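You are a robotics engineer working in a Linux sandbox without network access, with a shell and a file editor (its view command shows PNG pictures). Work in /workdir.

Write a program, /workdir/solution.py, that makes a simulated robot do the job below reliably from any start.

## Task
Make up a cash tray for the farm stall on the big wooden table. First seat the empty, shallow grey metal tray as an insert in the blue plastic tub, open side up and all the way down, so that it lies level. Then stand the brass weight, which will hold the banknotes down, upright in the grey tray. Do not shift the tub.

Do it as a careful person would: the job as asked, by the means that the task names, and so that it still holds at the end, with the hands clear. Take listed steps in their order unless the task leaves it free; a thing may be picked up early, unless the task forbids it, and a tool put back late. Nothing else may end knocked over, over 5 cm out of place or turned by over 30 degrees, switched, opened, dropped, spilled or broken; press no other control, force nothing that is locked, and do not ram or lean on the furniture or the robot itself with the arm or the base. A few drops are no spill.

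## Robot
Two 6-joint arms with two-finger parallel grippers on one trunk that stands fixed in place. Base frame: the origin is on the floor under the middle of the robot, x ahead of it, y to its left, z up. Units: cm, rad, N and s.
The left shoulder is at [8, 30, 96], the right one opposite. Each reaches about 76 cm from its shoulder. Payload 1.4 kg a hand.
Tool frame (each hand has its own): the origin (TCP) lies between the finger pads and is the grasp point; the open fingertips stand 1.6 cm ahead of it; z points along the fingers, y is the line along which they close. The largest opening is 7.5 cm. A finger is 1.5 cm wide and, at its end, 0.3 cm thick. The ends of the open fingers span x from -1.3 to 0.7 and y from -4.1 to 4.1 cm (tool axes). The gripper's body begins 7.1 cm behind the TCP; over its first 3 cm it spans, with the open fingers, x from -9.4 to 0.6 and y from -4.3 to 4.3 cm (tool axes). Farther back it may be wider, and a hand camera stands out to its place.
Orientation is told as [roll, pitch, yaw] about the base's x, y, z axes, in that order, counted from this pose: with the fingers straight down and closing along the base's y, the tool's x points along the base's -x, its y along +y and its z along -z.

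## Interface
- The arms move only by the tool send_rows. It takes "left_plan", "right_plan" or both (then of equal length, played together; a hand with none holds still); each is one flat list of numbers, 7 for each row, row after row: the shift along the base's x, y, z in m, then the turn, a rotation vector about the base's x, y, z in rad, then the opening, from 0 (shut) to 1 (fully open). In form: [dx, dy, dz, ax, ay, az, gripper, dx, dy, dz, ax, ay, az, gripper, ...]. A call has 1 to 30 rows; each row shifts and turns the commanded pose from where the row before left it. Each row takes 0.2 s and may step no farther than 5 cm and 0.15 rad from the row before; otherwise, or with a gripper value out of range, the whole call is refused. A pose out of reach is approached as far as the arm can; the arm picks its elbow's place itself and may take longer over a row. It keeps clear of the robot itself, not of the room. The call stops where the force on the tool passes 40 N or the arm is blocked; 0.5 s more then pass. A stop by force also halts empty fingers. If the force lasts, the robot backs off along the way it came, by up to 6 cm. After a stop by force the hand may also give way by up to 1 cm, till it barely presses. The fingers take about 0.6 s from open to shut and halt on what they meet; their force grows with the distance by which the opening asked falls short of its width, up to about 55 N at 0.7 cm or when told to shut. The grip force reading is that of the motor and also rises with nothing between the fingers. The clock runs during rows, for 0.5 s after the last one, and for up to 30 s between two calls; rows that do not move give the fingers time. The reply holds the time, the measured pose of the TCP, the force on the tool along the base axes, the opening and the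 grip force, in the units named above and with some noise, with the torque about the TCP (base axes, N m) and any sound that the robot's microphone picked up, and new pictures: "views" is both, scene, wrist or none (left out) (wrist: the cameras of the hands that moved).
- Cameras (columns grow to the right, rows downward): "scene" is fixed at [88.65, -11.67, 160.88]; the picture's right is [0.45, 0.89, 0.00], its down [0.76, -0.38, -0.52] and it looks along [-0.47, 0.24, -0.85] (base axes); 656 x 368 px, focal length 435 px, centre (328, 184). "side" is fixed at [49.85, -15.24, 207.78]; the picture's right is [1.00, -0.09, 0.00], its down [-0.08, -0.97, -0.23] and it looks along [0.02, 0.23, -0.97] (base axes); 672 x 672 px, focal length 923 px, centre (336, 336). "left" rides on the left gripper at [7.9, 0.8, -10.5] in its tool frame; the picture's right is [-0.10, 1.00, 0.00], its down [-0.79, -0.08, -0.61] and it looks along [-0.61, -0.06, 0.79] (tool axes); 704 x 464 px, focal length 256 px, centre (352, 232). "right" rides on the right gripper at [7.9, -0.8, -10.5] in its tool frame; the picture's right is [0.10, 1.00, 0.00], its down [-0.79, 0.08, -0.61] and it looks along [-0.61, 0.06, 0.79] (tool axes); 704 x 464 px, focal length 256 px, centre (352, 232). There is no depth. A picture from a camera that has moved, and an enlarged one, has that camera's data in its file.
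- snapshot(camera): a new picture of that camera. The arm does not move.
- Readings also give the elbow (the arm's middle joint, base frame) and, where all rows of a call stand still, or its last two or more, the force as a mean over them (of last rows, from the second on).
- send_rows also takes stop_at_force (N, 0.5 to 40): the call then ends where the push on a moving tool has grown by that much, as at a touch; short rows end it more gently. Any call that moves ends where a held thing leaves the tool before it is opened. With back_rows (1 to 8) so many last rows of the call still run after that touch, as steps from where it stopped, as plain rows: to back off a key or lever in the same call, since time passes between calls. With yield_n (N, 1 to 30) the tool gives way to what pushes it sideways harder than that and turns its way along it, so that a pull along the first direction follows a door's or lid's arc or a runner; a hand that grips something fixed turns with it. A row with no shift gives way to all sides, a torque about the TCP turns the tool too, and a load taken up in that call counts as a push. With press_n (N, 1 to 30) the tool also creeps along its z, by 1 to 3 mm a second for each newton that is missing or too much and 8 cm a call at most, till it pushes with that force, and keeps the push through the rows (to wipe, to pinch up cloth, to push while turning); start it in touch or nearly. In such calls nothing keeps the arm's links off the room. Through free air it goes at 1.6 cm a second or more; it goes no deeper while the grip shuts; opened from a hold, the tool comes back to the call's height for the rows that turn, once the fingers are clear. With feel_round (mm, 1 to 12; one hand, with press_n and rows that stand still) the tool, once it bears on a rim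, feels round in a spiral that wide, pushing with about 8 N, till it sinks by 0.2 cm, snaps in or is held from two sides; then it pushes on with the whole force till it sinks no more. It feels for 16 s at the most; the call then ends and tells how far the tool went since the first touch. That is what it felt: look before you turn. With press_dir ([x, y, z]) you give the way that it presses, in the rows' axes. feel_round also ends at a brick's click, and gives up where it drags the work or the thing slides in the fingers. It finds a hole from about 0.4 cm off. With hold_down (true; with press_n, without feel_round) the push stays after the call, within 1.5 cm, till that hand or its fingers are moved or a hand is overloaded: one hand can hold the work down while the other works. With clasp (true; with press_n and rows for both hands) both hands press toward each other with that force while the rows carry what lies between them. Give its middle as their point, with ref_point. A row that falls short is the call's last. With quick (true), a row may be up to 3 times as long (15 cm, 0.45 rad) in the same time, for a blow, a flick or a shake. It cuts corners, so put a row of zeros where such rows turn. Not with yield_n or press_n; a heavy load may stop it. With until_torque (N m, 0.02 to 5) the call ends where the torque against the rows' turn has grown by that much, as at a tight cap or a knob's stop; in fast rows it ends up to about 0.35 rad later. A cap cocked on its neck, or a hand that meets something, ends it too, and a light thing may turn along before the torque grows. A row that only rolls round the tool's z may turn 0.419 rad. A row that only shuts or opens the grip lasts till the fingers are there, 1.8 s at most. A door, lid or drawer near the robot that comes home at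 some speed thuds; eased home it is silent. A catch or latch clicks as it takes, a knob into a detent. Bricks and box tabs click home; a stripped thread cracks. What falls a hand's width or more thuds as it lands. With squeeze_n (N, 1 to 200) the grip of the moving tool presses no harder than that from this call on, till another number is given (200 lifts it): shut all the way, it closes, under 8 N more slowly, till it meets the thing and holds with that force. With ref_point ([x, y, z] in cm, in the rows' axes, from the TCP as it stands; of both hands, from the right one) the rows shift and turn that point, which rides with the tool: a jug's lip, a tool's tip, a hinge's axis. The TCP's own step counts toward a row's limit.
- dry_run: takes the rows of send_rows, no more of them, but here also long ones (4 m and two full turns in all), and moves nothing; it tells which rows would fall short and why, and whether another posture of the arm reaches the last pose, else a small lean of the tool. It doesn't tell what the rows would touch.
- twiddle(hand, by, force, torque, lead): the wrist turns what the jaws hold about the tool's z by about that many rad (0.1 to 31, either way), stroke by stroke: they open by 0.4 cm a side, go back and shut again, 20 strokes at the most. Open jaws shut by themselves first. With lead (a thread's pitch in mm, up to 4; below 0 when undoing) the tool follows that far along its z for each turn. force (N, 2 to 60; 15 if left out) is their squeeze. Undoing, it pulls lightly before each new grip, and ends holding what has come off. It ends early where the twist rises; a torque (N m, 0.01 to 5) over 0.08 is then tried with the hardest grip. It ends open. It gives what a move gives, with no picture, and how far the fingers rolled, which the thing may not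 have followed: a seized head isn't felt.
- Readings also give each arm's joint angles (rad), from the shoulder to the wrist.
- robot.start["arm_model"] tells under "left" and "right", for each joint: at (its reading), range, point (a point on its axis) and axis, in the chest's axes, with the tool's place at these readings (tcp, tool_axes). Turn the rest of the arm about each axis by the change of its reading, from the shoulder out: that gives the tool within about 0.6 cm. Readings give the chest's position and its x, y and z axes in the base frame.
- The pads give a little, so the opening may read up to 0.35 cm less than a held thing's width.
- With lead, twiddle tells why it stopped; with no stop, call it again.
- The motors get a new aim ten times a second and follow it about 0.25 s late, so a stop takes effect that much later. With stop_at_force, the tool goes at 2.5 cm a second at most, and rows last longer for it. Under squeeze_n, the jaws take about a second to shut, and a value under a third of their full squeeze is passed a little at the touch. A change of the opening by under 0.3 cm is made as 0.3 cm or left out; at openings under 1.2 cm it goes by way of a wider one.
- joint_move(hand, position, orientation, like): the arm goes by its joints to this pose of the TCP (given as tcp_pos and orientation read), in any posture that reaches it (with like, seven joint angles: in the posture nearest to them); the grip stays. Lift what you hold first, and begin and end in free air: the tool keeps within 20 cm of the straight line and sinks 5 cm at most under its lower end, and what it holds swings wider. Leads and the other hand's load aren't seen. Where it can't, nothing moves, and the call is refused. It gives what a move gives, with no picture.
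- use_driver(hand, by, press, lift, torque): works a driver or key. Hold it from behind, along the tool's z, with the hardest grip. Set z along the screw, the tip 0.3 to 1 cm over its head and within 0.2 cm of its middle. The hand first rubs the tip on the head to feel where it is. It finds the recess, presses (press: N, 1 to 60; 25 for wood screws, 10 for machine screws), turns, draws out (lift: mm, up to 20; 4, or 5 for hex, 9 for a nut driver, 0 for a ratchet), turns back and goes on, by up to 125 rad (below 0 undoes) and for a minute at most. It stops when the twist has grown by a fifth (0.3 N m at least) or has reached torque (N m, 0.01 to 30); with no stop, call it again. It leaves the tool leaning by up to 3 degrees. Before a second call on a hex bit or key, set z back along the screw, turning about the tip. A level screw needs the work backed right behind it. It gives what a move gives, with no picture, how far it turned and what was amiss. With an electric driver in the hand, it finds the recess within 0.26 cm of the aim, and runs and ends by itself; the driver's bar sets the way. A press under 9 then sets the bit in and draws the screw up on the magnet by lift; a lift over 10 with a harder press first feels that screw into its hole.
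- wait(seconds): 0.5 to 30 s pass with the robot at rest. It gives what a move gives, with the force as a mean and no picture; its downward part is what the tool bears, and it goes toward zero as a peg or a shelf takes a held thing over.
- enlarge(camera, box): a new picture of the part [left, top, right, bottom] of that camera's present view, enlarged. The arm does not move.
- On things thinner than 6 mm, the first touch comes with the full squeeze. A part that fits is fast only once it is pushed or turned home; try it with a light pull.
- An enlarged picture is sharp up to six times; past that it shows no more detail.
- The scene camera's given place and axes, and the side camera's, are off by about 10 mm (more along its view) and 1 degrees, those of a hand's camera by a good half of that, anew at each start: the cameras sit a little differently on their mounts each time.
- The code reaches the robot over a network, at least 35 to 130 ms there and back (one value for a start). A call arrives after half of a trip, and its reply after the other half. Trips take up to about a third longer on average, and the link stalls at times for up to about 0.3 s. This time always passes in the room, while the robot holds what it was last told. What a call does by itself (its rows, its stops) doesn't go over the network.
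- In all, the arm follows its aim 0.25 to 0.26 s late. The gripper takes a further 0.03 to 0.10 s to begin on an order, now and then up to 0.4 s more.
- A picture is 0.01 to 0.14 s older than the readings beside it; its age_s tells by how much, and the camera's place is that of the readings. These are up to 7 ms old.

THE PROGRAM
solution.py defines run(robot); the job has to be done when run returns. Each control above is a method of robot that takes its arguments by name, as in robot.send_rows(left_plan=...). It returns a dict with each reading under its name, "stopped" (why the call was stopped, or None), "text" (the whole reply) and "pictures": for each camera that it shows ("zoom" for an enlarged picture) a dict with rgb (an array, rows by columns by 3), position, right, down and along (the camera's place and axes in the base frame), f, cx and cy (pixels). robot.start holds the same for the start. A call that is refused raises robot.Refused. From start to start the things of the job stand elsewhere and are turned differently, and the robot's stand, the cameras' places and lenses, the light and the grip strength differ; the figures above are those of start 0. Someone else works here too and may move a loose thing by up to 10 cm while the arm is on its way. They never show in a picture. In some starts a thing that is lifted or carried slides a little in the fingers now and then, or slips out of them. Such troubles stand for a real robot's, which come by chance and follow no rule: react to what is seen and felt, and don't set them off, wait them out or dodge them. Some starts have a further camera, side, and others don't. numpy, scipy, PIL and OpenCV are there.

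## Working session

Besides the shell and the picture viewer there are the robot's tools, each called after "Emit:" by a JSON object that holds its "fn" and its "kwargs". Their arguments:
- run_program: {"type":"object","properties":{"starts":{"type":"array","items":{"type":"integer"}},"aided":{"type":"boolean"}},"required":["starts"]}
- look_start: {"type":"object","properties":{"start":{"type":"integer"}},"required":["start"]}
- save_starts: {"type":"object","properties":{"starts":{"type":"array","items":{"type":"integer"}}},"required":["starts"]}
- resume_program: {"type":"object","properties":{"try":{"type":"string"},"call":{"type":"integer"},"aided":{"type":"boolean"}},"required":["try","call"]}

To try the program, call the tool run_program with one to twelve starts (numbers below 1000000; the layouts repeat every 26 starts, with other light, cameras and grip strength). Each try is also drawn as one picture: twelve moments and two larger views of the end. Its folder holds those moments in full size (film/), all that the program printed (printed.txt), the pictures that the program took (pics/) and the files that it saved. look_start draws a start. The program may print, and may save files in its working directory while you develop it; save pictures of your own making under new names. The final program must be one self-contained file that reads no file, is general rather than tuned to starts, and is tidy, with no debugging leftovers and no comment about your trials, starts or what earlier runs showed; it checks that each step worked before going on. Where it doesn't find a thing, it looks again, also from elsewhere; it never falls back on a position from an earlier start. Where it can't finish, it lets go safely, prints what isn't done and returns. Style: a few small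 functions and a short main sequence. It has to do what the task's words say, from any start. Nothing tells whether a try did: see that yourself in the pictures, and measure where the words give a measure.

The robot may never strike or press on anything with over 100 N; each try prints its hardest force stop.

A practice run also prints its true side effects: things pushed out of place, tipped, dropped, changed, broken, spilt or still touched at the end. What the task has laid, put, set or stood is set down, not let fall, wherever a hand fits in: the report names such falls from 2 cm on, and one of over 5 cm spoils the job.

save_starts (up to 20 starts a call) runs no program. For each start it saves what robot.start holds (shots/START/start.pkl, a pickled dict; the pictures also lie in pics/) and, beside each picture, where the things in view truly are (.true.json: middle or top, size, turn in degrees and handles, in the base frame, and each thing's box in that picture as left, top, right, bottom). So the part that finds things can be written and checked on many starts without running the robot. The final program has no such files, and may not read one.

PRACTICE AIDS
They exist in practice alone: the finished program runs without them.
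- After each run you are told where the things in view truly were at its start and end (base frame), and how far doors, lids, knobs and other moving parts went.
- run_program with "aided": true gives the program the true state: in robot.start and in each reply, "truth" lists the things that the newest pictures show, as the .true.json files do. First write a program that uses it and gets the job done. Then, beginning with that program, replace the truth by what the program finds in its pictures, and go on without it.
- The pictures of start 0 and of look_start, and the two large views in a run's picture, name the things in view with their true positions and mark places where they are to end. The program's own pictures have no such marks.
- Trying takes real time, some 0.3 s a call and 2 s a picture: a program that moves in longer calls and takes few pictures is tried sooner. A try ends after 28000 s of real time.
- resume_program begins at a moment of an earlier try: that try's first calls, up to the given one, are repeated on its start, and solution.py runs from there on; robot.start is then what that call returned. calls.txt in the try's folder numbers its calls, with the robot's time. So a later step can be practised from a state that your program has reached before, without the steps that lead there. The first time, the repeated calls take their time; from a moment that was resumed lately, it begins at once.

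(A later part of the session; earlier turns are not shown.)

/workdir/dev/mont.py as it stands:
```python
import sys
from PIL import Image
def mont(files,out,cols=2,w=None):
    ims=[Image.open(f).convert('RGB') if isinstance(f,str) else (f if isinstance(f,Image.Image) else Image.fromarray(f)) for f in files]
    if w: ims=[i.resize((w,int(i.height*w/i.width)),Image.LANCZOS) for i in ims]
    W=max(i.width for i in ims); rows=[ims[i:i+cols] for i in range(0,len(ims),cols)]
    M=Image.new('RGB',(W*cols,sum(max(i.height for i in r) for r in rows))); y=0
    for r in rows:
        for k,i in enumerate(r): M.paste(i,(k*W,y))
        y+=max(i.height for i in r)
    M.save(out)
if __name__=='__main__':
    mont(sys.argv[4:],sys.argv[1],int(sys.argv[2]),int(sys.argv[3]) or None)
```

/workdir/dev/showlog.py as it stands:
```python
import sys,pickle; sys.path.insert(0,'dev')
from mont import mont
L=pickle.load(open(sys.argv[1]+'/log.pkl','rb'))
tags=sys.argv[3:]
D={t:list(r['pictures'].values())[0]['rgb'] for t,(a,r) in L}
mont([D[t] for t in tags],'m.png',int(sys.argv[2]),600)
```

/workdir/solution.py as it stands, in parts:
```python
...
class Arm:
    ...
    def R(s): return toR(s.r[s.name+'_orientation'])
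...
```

```bash
cd /workdir; cat > dev/out.sh <<'E'
sed -e "s/'nut catch tray', //; s/'500 gram weight', /W/; s/'plastic tub', /T/" $1/out.txt | grep -E "$2" | cut -c1-130
E
bash dev/out.sh runs/005_start1 "^[a-z]|press|wlift|go lift"; echo; bash dev/out.sh runs/005_start10 "^w|grip|go w"; echo;  bash dev/out.sh runs/005_start8 "press";echo; bash dev/out.sh runs/005_start4 "^(first|high|above|at)"; bash dev/out.sh runs/005_start9 "^(at|shut|lift|over|mid|down|up)"
```

```text
first [([59.8, 42.0, 81.0], 174.0, 0), (W[48.1, -11.9, 83.0], -130.0, 0), (T[56.7, 7.8, 82.7], -129.0, 0)]
high [([59.8, 42.0, 81.0], 174.0, 0), (W[48.1, -11.9, 83.0], -130.0, 0), (T[56.7, 7.8, 82.7], -129.0, 0)]
above [([59.8, 42.0, 81.0], 174.0, 0), (W[48.1, -11.9, 83.0], -130.0, 0), (T[56.7, 7.8, 82.7], -129.0, 0)]
at [([59.8, 42.0, 81.0], 174.0, 0), (W[48.1, -11.9, 83.0], -130.0, 0), (T[56.7, 7.8, 82.7], -129.0, 0)]
shut [([59.8, 42.1, 81.0], 174.0, 0), (W[48.1, -11.9, 83.0], -130.0, 0), (T[56.7, 7.8, 82.7], -129.0, 0)]
 go lift 0 [1.   0.17 2.91] [ 0.5 -3.8 -0.2] [-0.2, -0.5, -3.6] 0.26
 go lift 1 [0.03 0.14 0.14] [ 0.5 -0.4 -0.2] [-0.9, -0.3, -3.5] 0.26
lift [([59.7, 41.8, 88.5], 174.0, 2), (W[48.1, -11.9, 83.0], -130.0, 0), (T[56.7, 7.8, 82.7], -129.0, 0)]
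over [([57.0, 8.4, 87.8], 141.0, 3), (W[48.1, -11.9, 83.0], -130.0, 0), (T[56.7, 7.8, 82.7], -129.0, 0)]
mid [([57.0, 8.3, 84.1], 141.0, 2), (W[48.1, -11.9, 83.0], -130.0, 0), (T[56.7, 7.8, 82.7], -129.0, 0)]
down [([57.2, 8.3, 81.4], 141.0, 0), (W[48.1, -11.9, 83.0], -130.0, 0), (T[56.7, 7.8, 82.7], -129.0, 0)]
up [([57.2, 8.3, 81.4], 141.0, 0), (W[48.1, -11.9, 83.0], -130.0, 0), (T[56.7, 7.8, 82.7], -129.0, 0)]
whigh [([57.2, 8.3, 81.4], 141.0, 0), (W[48.1, -11.9, 83.0], -130.0, 0), (T[56.7, 7.8, 82.7], -129.0, 0)]
wabove [([57.2, 8.3, 81.4], 141.0, 0), (W[48.1, -11.9, 83.0], -130.0, 0), (T[56.7, 7.8, 82.7], -129.0, 0)]
wat [([57.2, 8.3, 81.4], 141.0, 0), (W[48.1, -11.9, 83.0], -130.0, 0), (T[56.7, 7.8, 82.7], -129.0, 0)]
 go wlift 0 [1.95 0.72 3.52] [ 2.3 -6.  -0.1] [-1.4, 0.1, -7.8] 4.23
 go wlift 1 [0.34 0.14 0.91] [ 0.9 -1.8  0.1] [-1.6, -2.6, -7.3] 4.23
 go wlift 2 [-0.18 -0.08 -0.05] [0.  0.1 0.1] [0.0, -0.6, -7.6] 4.23
wlift [([57.2, 8.3, 81.4], 141.0, 0), (W[48.1, -12.2, 90.1], -130.0, 1), (T[56.7, 7.8, 82.7], -129.0, 0)]
wover [([57.2, 8.3, 81.4], 141.0, 0), (W[56.6, 7.2, 89.6], -117.0, 1), (T[56.7, 7.8, 82.7], -129.0, 0)]
  press [ 0.15 -0.01 -1.26] [-4.4, -3.3, -2.1]
  press [-0.19 -0.15 -1.26] [-1.1, -0.7, -1.9]
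  press [-0.38 -0.28 -1.26] [-5.1, -3.5, 0.6]
  press [-0.63 -0.49 -1.29] [-1.1, -0.7, 0.6]
  press [-0.85 -0.59 -1.29] [0.4, 1.9, 1.9]
wdown [([57.2, 8.3, 81.4], 141.0, 0), (W[57.5, 7.9, 83.9], -117.0, 3), (T[56.7, 7.8, 82.7], -129.0, 0)]
  press [-0.97 -0.73 -1.29] [-1.2, -1.1, 1.8]
  press [-1.22 -0.85 -1.29] [0.8, 1.6, 3.4]
  press [-1.36 -0.99 -1.2 ] [-0.8, -0.4, 3.9]
  press [-1.52 -1.13 -1.12] [-1.7, -2.6, 4.2]
wopen [([57.4, 8.5, 81.4], 141.0, 0), (W[58.2, 8.5, 83.8], -117.0, 0), (T[56.9, 7.9, 82.7], -129.0, 0)]
wup [([57.4, 8.5, 81.4], 141.0, 0), (W[58.2, 8.5, 83.8], -117.0, 0), (T[56.9, 7.9, 82.7], -129.0, 0)]
end [([57.4, 8.5, 81.4], 141.0, 0), (W[58.2, 8.5, 83.8], -117.0, 0), (T[56.9, 7.9, 82.7], -129.0, 0)]

 grip 0 0.29 58.9 14.0
 grip 0.9 0.83 0.2 31.2
 go whigh 0 [ 0.26  0.28 -0.28] [-0.3 -0.6 -0. ] [-9.3, -5.0, -3.5] 7.51
 go whigh 1 [-0.24 -0.16 -0.06] [-0.2  0.5 -0.3] [5.8, 2.3, 2.4] 7.51
whigh [([54.7, 7.7, 81.4], 113.0, 0), (W[53.0, -8.4, 83.0], -8.0, 0), (T[55.1, 8.1, 82.7], 23.0, 0)]
 go wabove 0 [-0.06 -0.16  0.34] [-0.2 -0.5 -0. ] [0.6, 0.6, 0.1] 7.51
 go wabove 1 [-0.03 -0.01  0.43] [ 0.1 -0.3  0.1] [4.3, 1.2, 0.1] 7.51
wabove [([54.7, 7.7, 81.4], 113.0, 0), (W[53.0, -8.4, 83.0], -8.0, 0), (T[55.1, 8.1, 82.7], 23.0, 0)]
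 go wat 0 [ 0.34  0.09 -0.6 ] [0.  0.1 0.2] [-4.1, -1.2, -0.2] 7.51
 go wat 1 [-0.02 -0.06  0.03] [-0.   0.2  0.2] [-6.1, -3.7, 2.3] 7.51
wat [([54.7, 7.7, 81.4], 113.0, 0), (W[53.0, -8.4, 83.0], -8.0, 0), (T[55.1, 8.1, 82.7], 23.0, 0)]
 grip 0 4.25 59.0 47.0
 go wlift 0 [-0.34 -0.15  0.19] [-0.4  0.4 -0.1] [-0.9, -1.3, -0.2] 0.0
wlift [([54.7, 7.7, 81.4], 113.0, 0), (W[50.2, -9.5, 83.0], -1.0, 0), (T[55.1, 8.1, 82.7], 23.0, 0)]
 go wover 0 [-0.05  0.24 -0.51] [-0.1  0.4  0.3] [-10.2, -7.7, -1.7] 0.0
 go wover 1 [0.05 0.09 0.19] [-0.1 -0.2 -0.1] [-6.1, -4.8, -2.3] 0.0
 go wover 2 [-0.13 -0.12 -0.17] [-0.1  0.2  0. ] [-11.3, -8.6, -1.1] 0.0
wover [([54.7, 7.7, 81.4], 113.0, 0), (W[50.2, -9.5, 83.0], -1.0, 0), (T[55.1, 8.1, 82.7], 23.0, 0)]
 go wmid 0 [-0.06 -0.13 -0.48] [-0.2  0.2 -0. ] [0.4, 0.8, 1.6] 0.0
 go wmid 1 [ 0.01 -0.1   0.06] [ 0.1 -0.1 -0.1] [1.4, 0.1, 1.4] 0.0
wdown [([54.7, 7.7, 81.4], 113.0, 0), (W[50.2, -9.5, 83.0], -1.0, 0), (T[55.1, 8.1, 82.7], 23.0, 0)]
 grip 6 6.01 0.1 65.4
wopen [([55.3, 7.3, 81.4], 112.0, 0), (W[50.2, -9.5, 83.0], -1.0, 0), (T[56.0, 7.3, 82.7], 22.0, 0)]
wup [([55.2, 7.0, 81.4], 112.0, 0), (W[50.2, -9.5, 83.0], -1.0, 0), (T[55.9, 7.1, 82.7], 22.0, 0)]

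  press [ 0.01 -0.04 -1.23] [0.4, 0.2, -3.6]
  press [-0.19 -0.1  -0.86] [-0.5, -0.5, -3.5]
  press [-0.18 -0.08 -0.31] [0.1, 0.0, -1.6]
  press [-0.1  -0.09 -0.05] [2.0, 0.5, -0.1]
  press [-0.1  -0.11 -0.02] [3.2, 0.2, 3.5]
  press [-0.13 -0.02  0.02] [3.5, 1.8, 4.9]
  press [-0.13 -0.03  0.06] [4.9, 1.4, 7.4]
  press [-0.08 -0.13  0.12] [4.8, 2.0, 8.7]
  press [-0.13 -0.07  0.13] [1.8, 1.6, 11.6]

first [([64.0, 44.7, 81.0], -123.0, 0), (W[58.6, -22.7, 83.0], 117.0, 0)]
high [([64.0, 44.7, 81.0], -123.0, 0), (W[58.6, -22.7, 83.0], 117.0, 0), (T[64.9, 12.5, 82.7], 108.0, 0)]
above [([71.3, 46.9, 81.0], -123.0, 0), (W[58.6, -22.7, 83.0], 117.0, 0), (T[64.9, 12.5, 82.7], 108.0, 0)]
at [([71.3, 46.9, 81.0], -123.0, 0), (W[58.6, -22.7, 83.0], 117.0, 0), (T[64.9, 12.5, 82.7], 108.0, 0)]
at [([57.7, 26.0, 81.0], 155.0, 0), (W[56.7, -23.7, 83.0], -128.0, 0), (T[55.4, 2.6, 82.7], 176.0, 0)]
shut [([57.9, 26.2, 81.0], 156.0, 0), (W[56.7, -23.7, 83.0], -128.0, 0), (T[55.4, 2.6, 82.7], 176.0, 0)]
lift [([57.3, 26.2, 88.2], 156.0, 2), (W[56.7, -23.7, 83.0], -128.0, 0), (T[55.4, 2.6, 82.7], 176.0, 0)]
over [([55.7, 3.4, 88.1], 87.0, 3), (W[56.7, -23.7, 83.0], -128.0, 0), (T[55.4, 2.6, 82.7], 176.0, 0)]
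mid [([55.4, 3.5, 83.7], 87.0, 3), (W[56.7, -23.7, 83.0], -128.0, 0), (T[55.4, 2.9, 82.7], 177.0, 0)]
down [([56.1, 3.1, 81.5], 87.0, 1), (W[56.7, -23.7, 83.0], -128.0, 0), (T[55.4, 2.9, 82.7], 177.0, 0)]
up [([55.8, 3.1, 81.4], 87.0, 0), (W[56.7, -23.7, 83.0], -128.0, 0), (T[55.4, 2.9, 82.7], 177.0, 0)]
```

```bash
cd /workdir; bash dev/out.sh runs/005_start10 "^(first|high|above|at|shut|lift|over|mid|down|up)|go (over|mid|down|up)"; python3 dev/showlog.py runs/005_start10 3 over mid up over_scene mid_scene up_scene wabove wat wlift
```

```text
first [([58.5, 30.0, 81.0], 142.0, 0), (W[53.0, -8.4, 83.0], -8.0, 0)]
high [([58.5, 30.0, 81.0], 142.0, 0), (W[53.0, -8.4, 83.0], -8.0, 0), (T[57.9, 6.8, 82.7], 24.0, 0)]
above [([58.5, 30.0, 81.0], 142.0, 0), (W[53.0, -8.4, 83.0], -8.0, 0), (T[57.9, 6.8, 82.7], 24.0, 0)]
at [([58.5, 30.0, 81.0], 142.0, 0), (W[53.0, -8.4, 83.0], -8.0, 0), (T[57.9, 6.8, 82.7], 24.0, 0)]
shut [([58.9, 30.4, 81.0], 144.0, 0), (W[53.0, -8.4, 83.0], -8.0, 0), (T[57.9, 6.8, 82.7], 24.0, 0)]
lift [([57.9, 30.0, 86.9], 144.0, 6), (W[53.0, -8.4, 83.0], -8.0, 0), (T[57.9, 6.8, 82.7], 24.0, 0)]
 go over 0 [-0.39 -0.47 -1.18] [ 1.   1.4 -1. ] [-7.1, 3.4, -3.9] 0.22
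 go over 1 [-0.26 -0.26 -0.54] [-0.1  0.9 -0.4] [-9.8, 4.5, -3.2] 0.22
 go over 2 [-0.27 -0.16 -0.31] [-0.2  0.6 -0.1] [-1.1, 2.1, 0.6] 0.22
over [([58.2, 8.9, 87.1], 117.0, 4), (W[53.0, -8.4, 83.0], -8.0, 0), (T[57.9, 6.8, 82.7], 24.0, 0)]
 go mid 0 [-0.    0.36  0.06] [ 0.2 -0.   0.7] [-6.0, 3.3, 0.1] 0.22
 go mid 1 [-0.11  0.17  0.26] [0.3 0.1 0.4] [2.6, -0.9, 0.7] 0.22
 go mid 2 [-0.07  0.19  0.23] [0.3 0.1 0.4] [2.6, -0.4, 0.5] 0.22
mid [([57.9, 8.4, 82.5], 115.0, 7), (W[53.0, -8.4, 83.0], -8.0, 0), (T[59.1, 9.3, 82.7], 24.0, 0)]
 go down 0 [-0.81  0.47 -1.74] [1.1 2.4 0.3] [2.1, -1.0, 3.5] 0.23
 go down 1 [-0.77  0.49 -1.56] [1.4 2.6 0.2] [-1.5, 0.8, 6.5] 0.23
down [([58.9, 8.1, 81.6], 116.0, 3), (W[53.0, -8.4, 83.0], -8.0, 0), (T[59.7, 8.9, 82.7], 26.0, 0)]
 go up 0 [ 2.69 -1.23  4.4 ] [-0.7 -1.2  0.5] [-5.4, 2.2, -2.0] 0.83
up [([56.4, 8.0, 81.4], 114.0, 0), (W[53.0, -8.4, 83.0], -8.0, 0), (T[57.1, 8.4, 82.7], 24.0, 0)]
```

View /workdir/m.png

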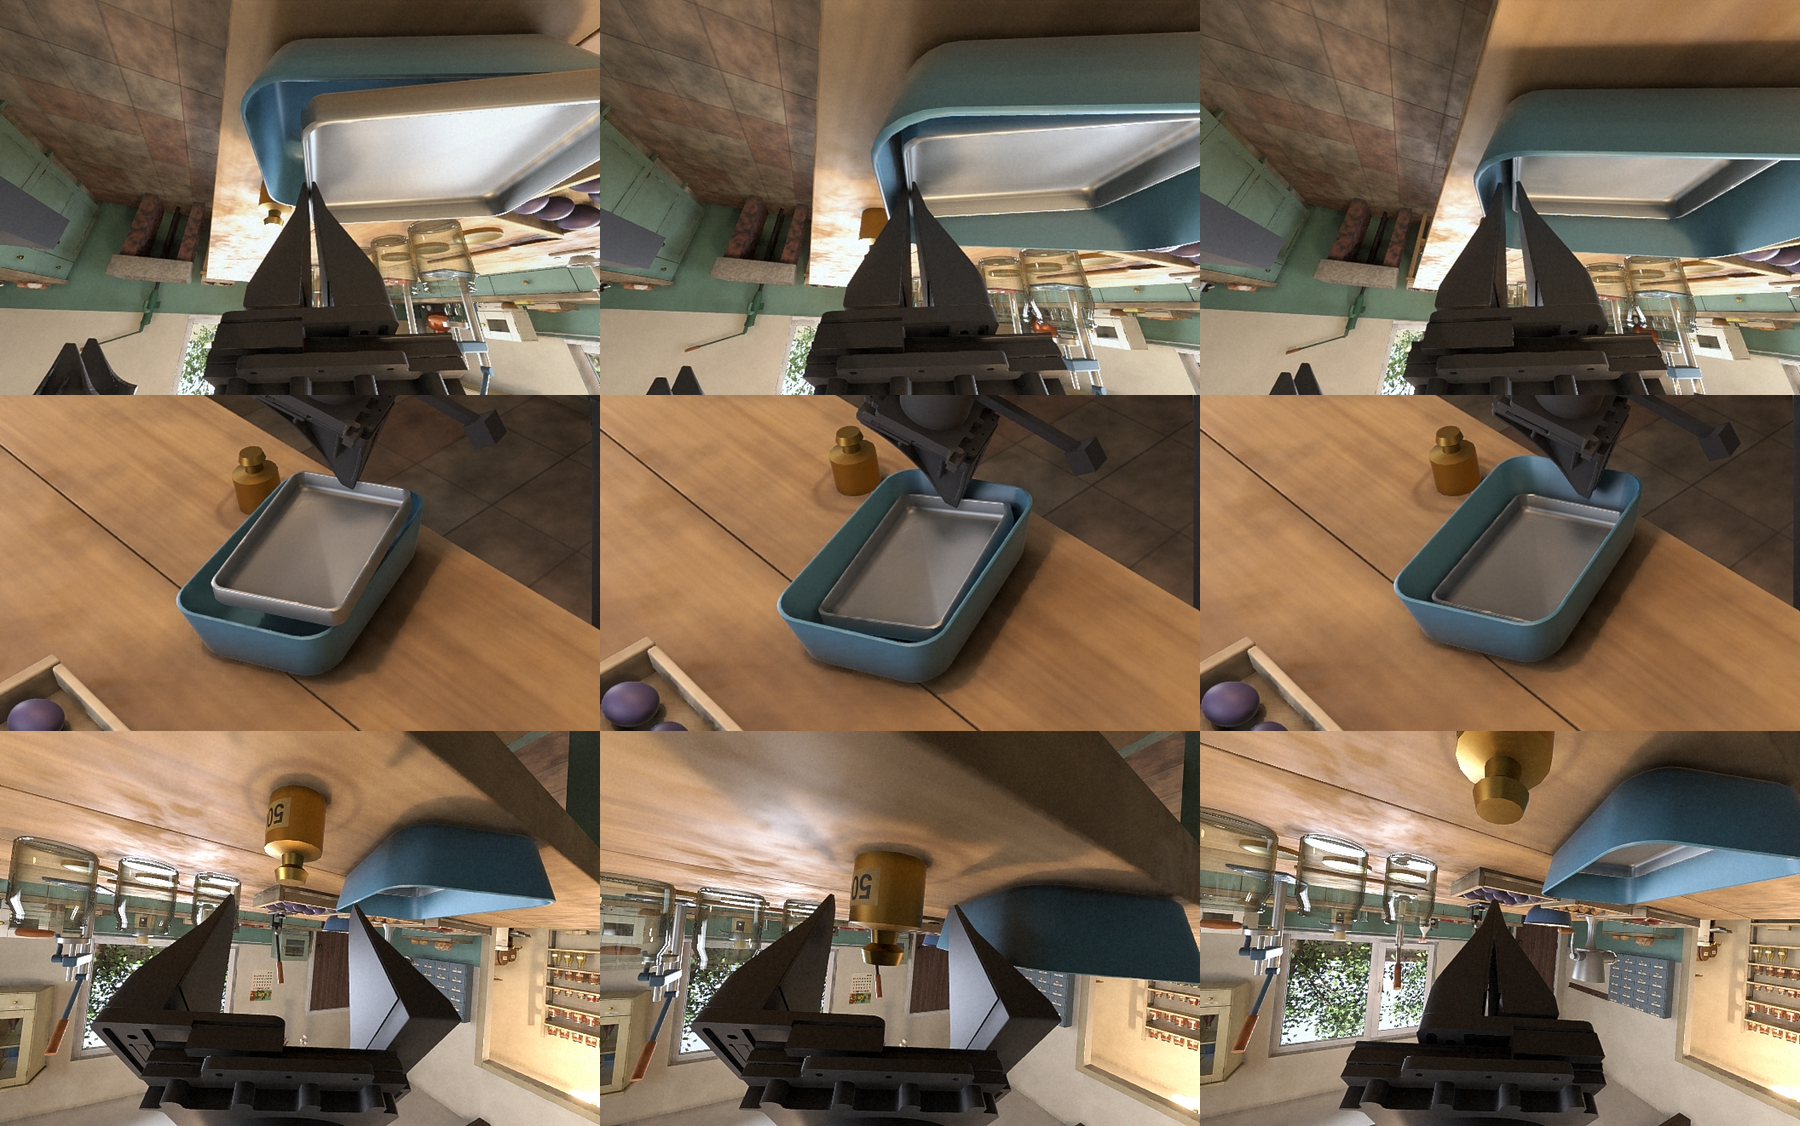

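```bash
cd /workdir; cat > dev/chroma.py <<'E'
import sys,pickle,cv2,numpy as np; sys.path.insert(0,'dev')
from mont import mont
ims=[]
for run,tag in [a.split(':') for a in sys.argv[1:]]:
    L=pickle.load(open('runs/005_start'+run+'/log.pkl','rb'))
    D={t:list(r['pictures'].values())[0]['rgb'] for t,(a,r) in L}
    im=cv2.GaussianBlur(D[tag].astype('f'),(0,0),1)
    w=np.log((im[...,0]+8)/(im[...,2]+8))
    c=cv2.applyColorMap(np.clip((w+0.8)/2.4*255,0,255).astype('uint8'),cv2.COLORMAP_TURBO)[...,::-1]
    h=330
    ims+= [D[tag][:h],np.ascontiguousarray(c[:h])]
mont(ims,'m.png',4,480)
E
python3 dev/chroma.py 1:above 5:above 7:above 8:above 9:above 32:above 7:over 8:over 1:wabove 5:wabove 9:wabove 32:wabove 9:wabove_scene 32:wabove_scene
```

```text
(no output)
```

View /workdir/m.png

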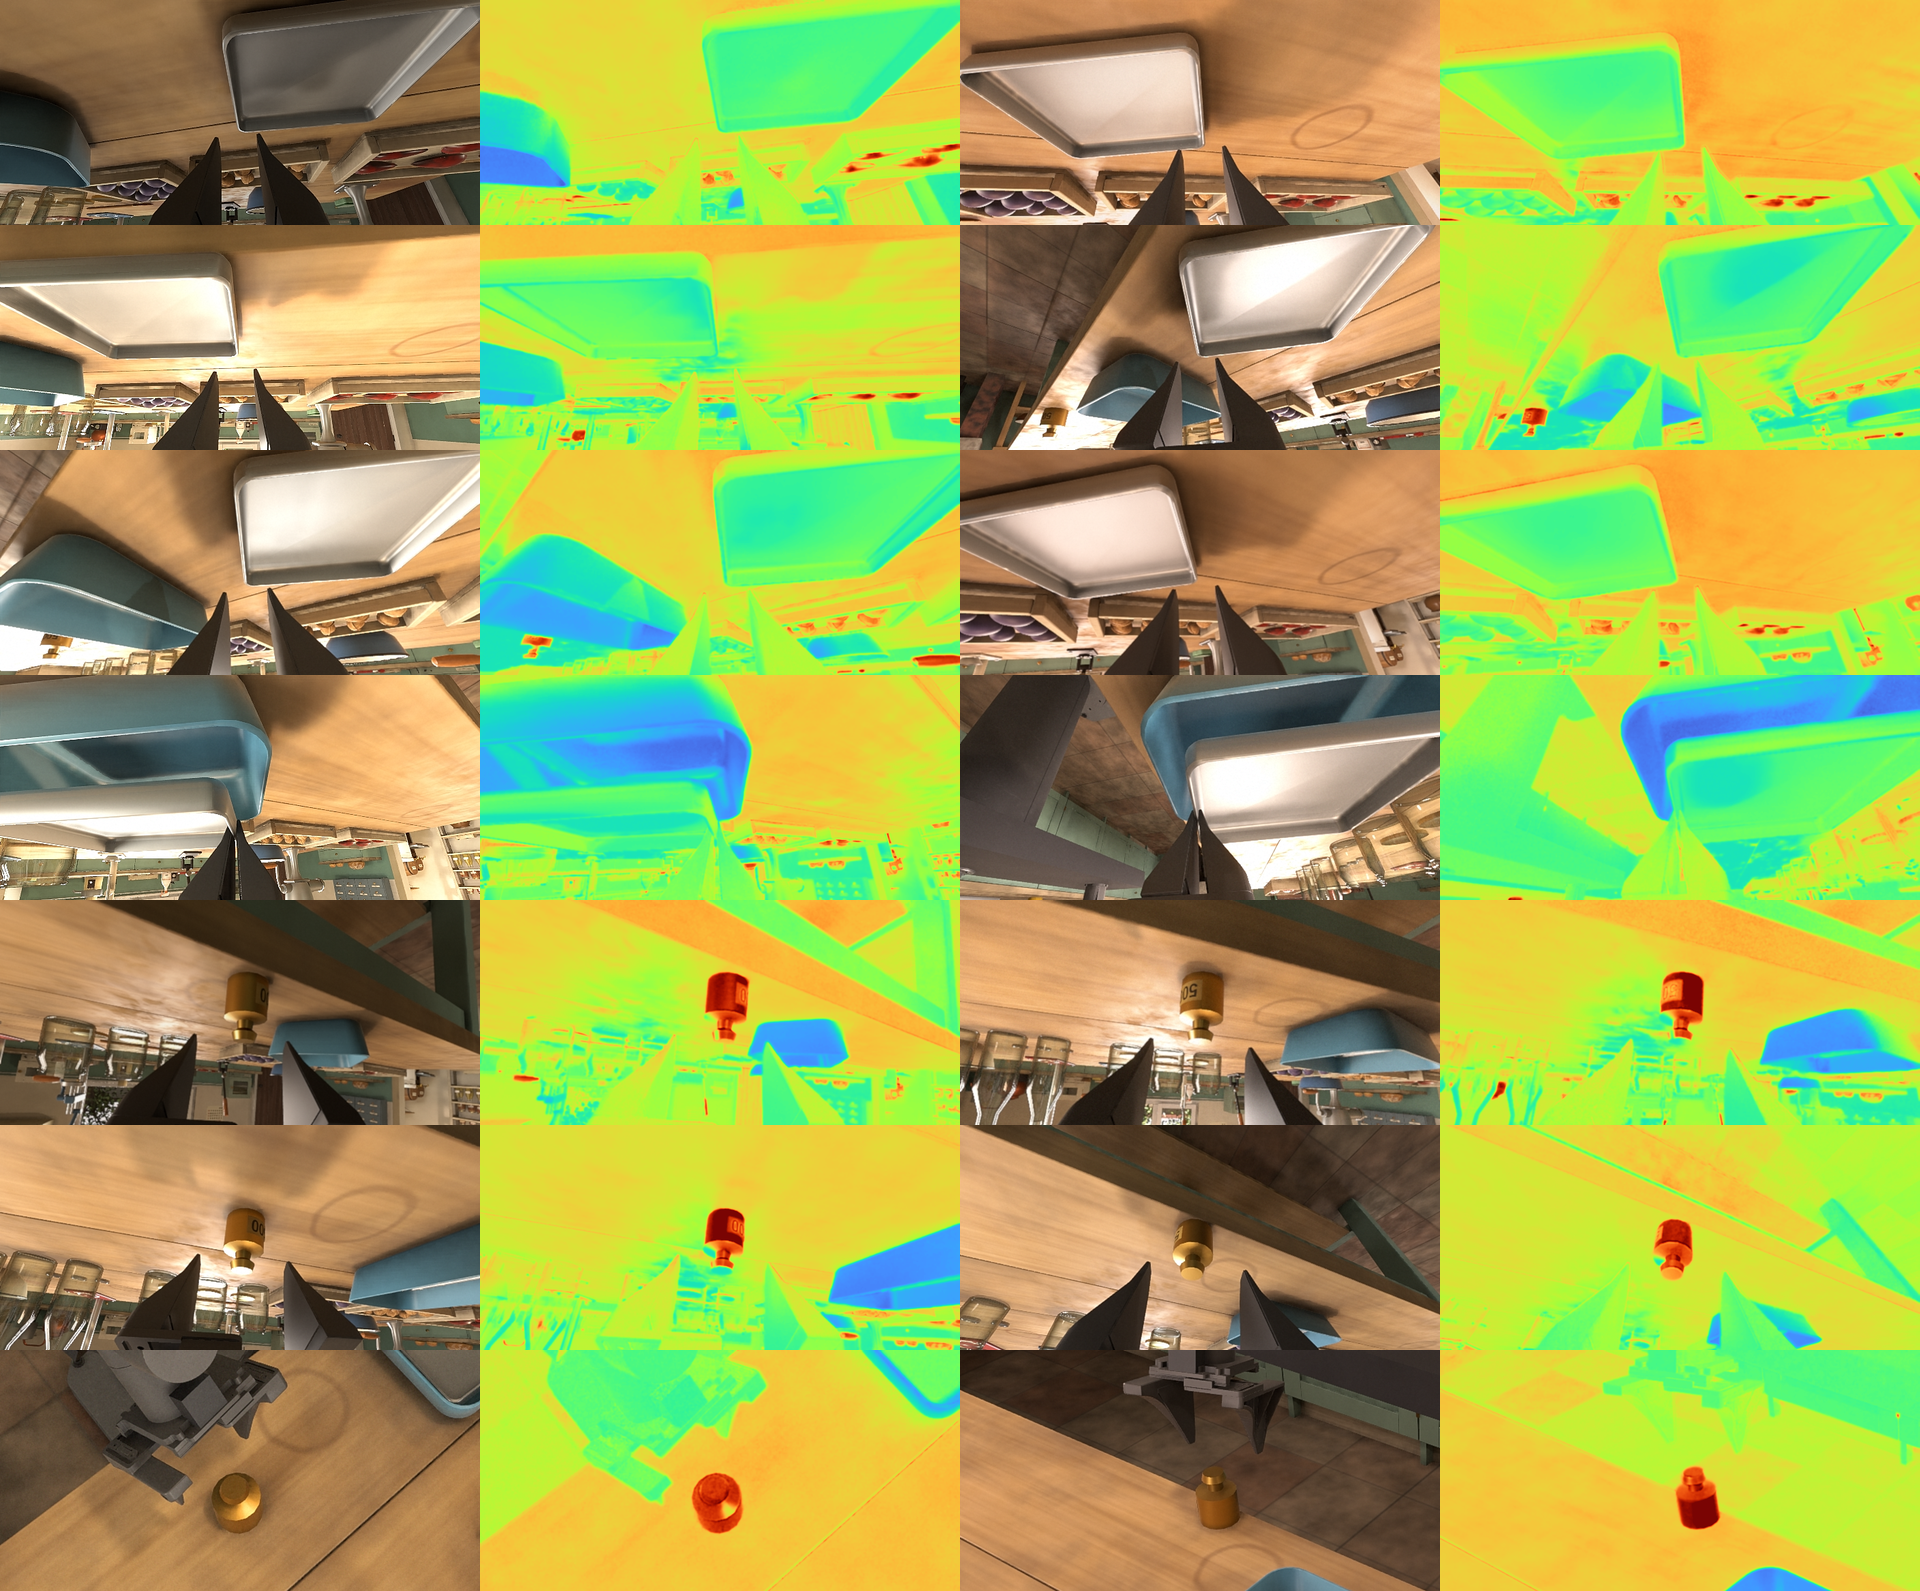

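```bash
cd /workdir; cat > dev/tips.py <<'E'
import sys,pickle,cv2,numpy as np; sys.path.insert(0,'dev')
from mont import mont
from scipy.spatial.transform import Rotation as Rot
ims=[]
for run in '1 4 5 7 8 9 10 32'.split():
    L=pickle.load(open('runs/005_start'+run+'/log.pkl','rb'))
    a,r=dict(L)['whigh']; p=r['pictures']['right']
    P=np.array(a['right_tcp_pos']);R=Rot.from_euler('xyz',a['right_orientation']).as_matrix()@np.diag([-1.,1,-1])
    if run=='1': print((p['position']-P)@R,[(p[k]@R).round(4) for k in('right','down','along')],list(r))
    im=np.ascontiguousarray(cv2.resize((255*(p['rgb'][160:340,200:500]/255)**0.6).astype('uint8'),None,fx=2,fy=2,interpolation=cv2.INTER_CUBIC))
    for s in(1,-1):
        g=3.75
        for z,x0,t in((1.6,-0.5,0.2),(-0.7,-2.6,0.55),(-3.7,-5.2,1.6)):
            X=P+np.array([[x,s*y,z] for x,y in((x0,g),(0.6,g),(0.6,g+t),(x0,g+t))])@R.T
            d=X-p['position'];u=np.c_[d@p['right'],d@p['down']]/(d@p['along'])[:,None]*p['f']+[p['cx']-200,p['cy']-160]
            cv2.polylines(im,[(u*2).astype('int32')],True,(0,255,0),1)
    ims.append(im)
mont(ims,'m.png',3)
E
python3 dev/tips.py
```

```text
[  7.91762002  -0.75997078 -10.43579597] [array([0.0974, 0.9952, 0.0013]), array([-0.7864,  0.0778, -0.6127]), array([-0.6099,  0.0587,  0.7903])] ['stopped', 'text', 'taken', 'truth', 'pictures']
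```

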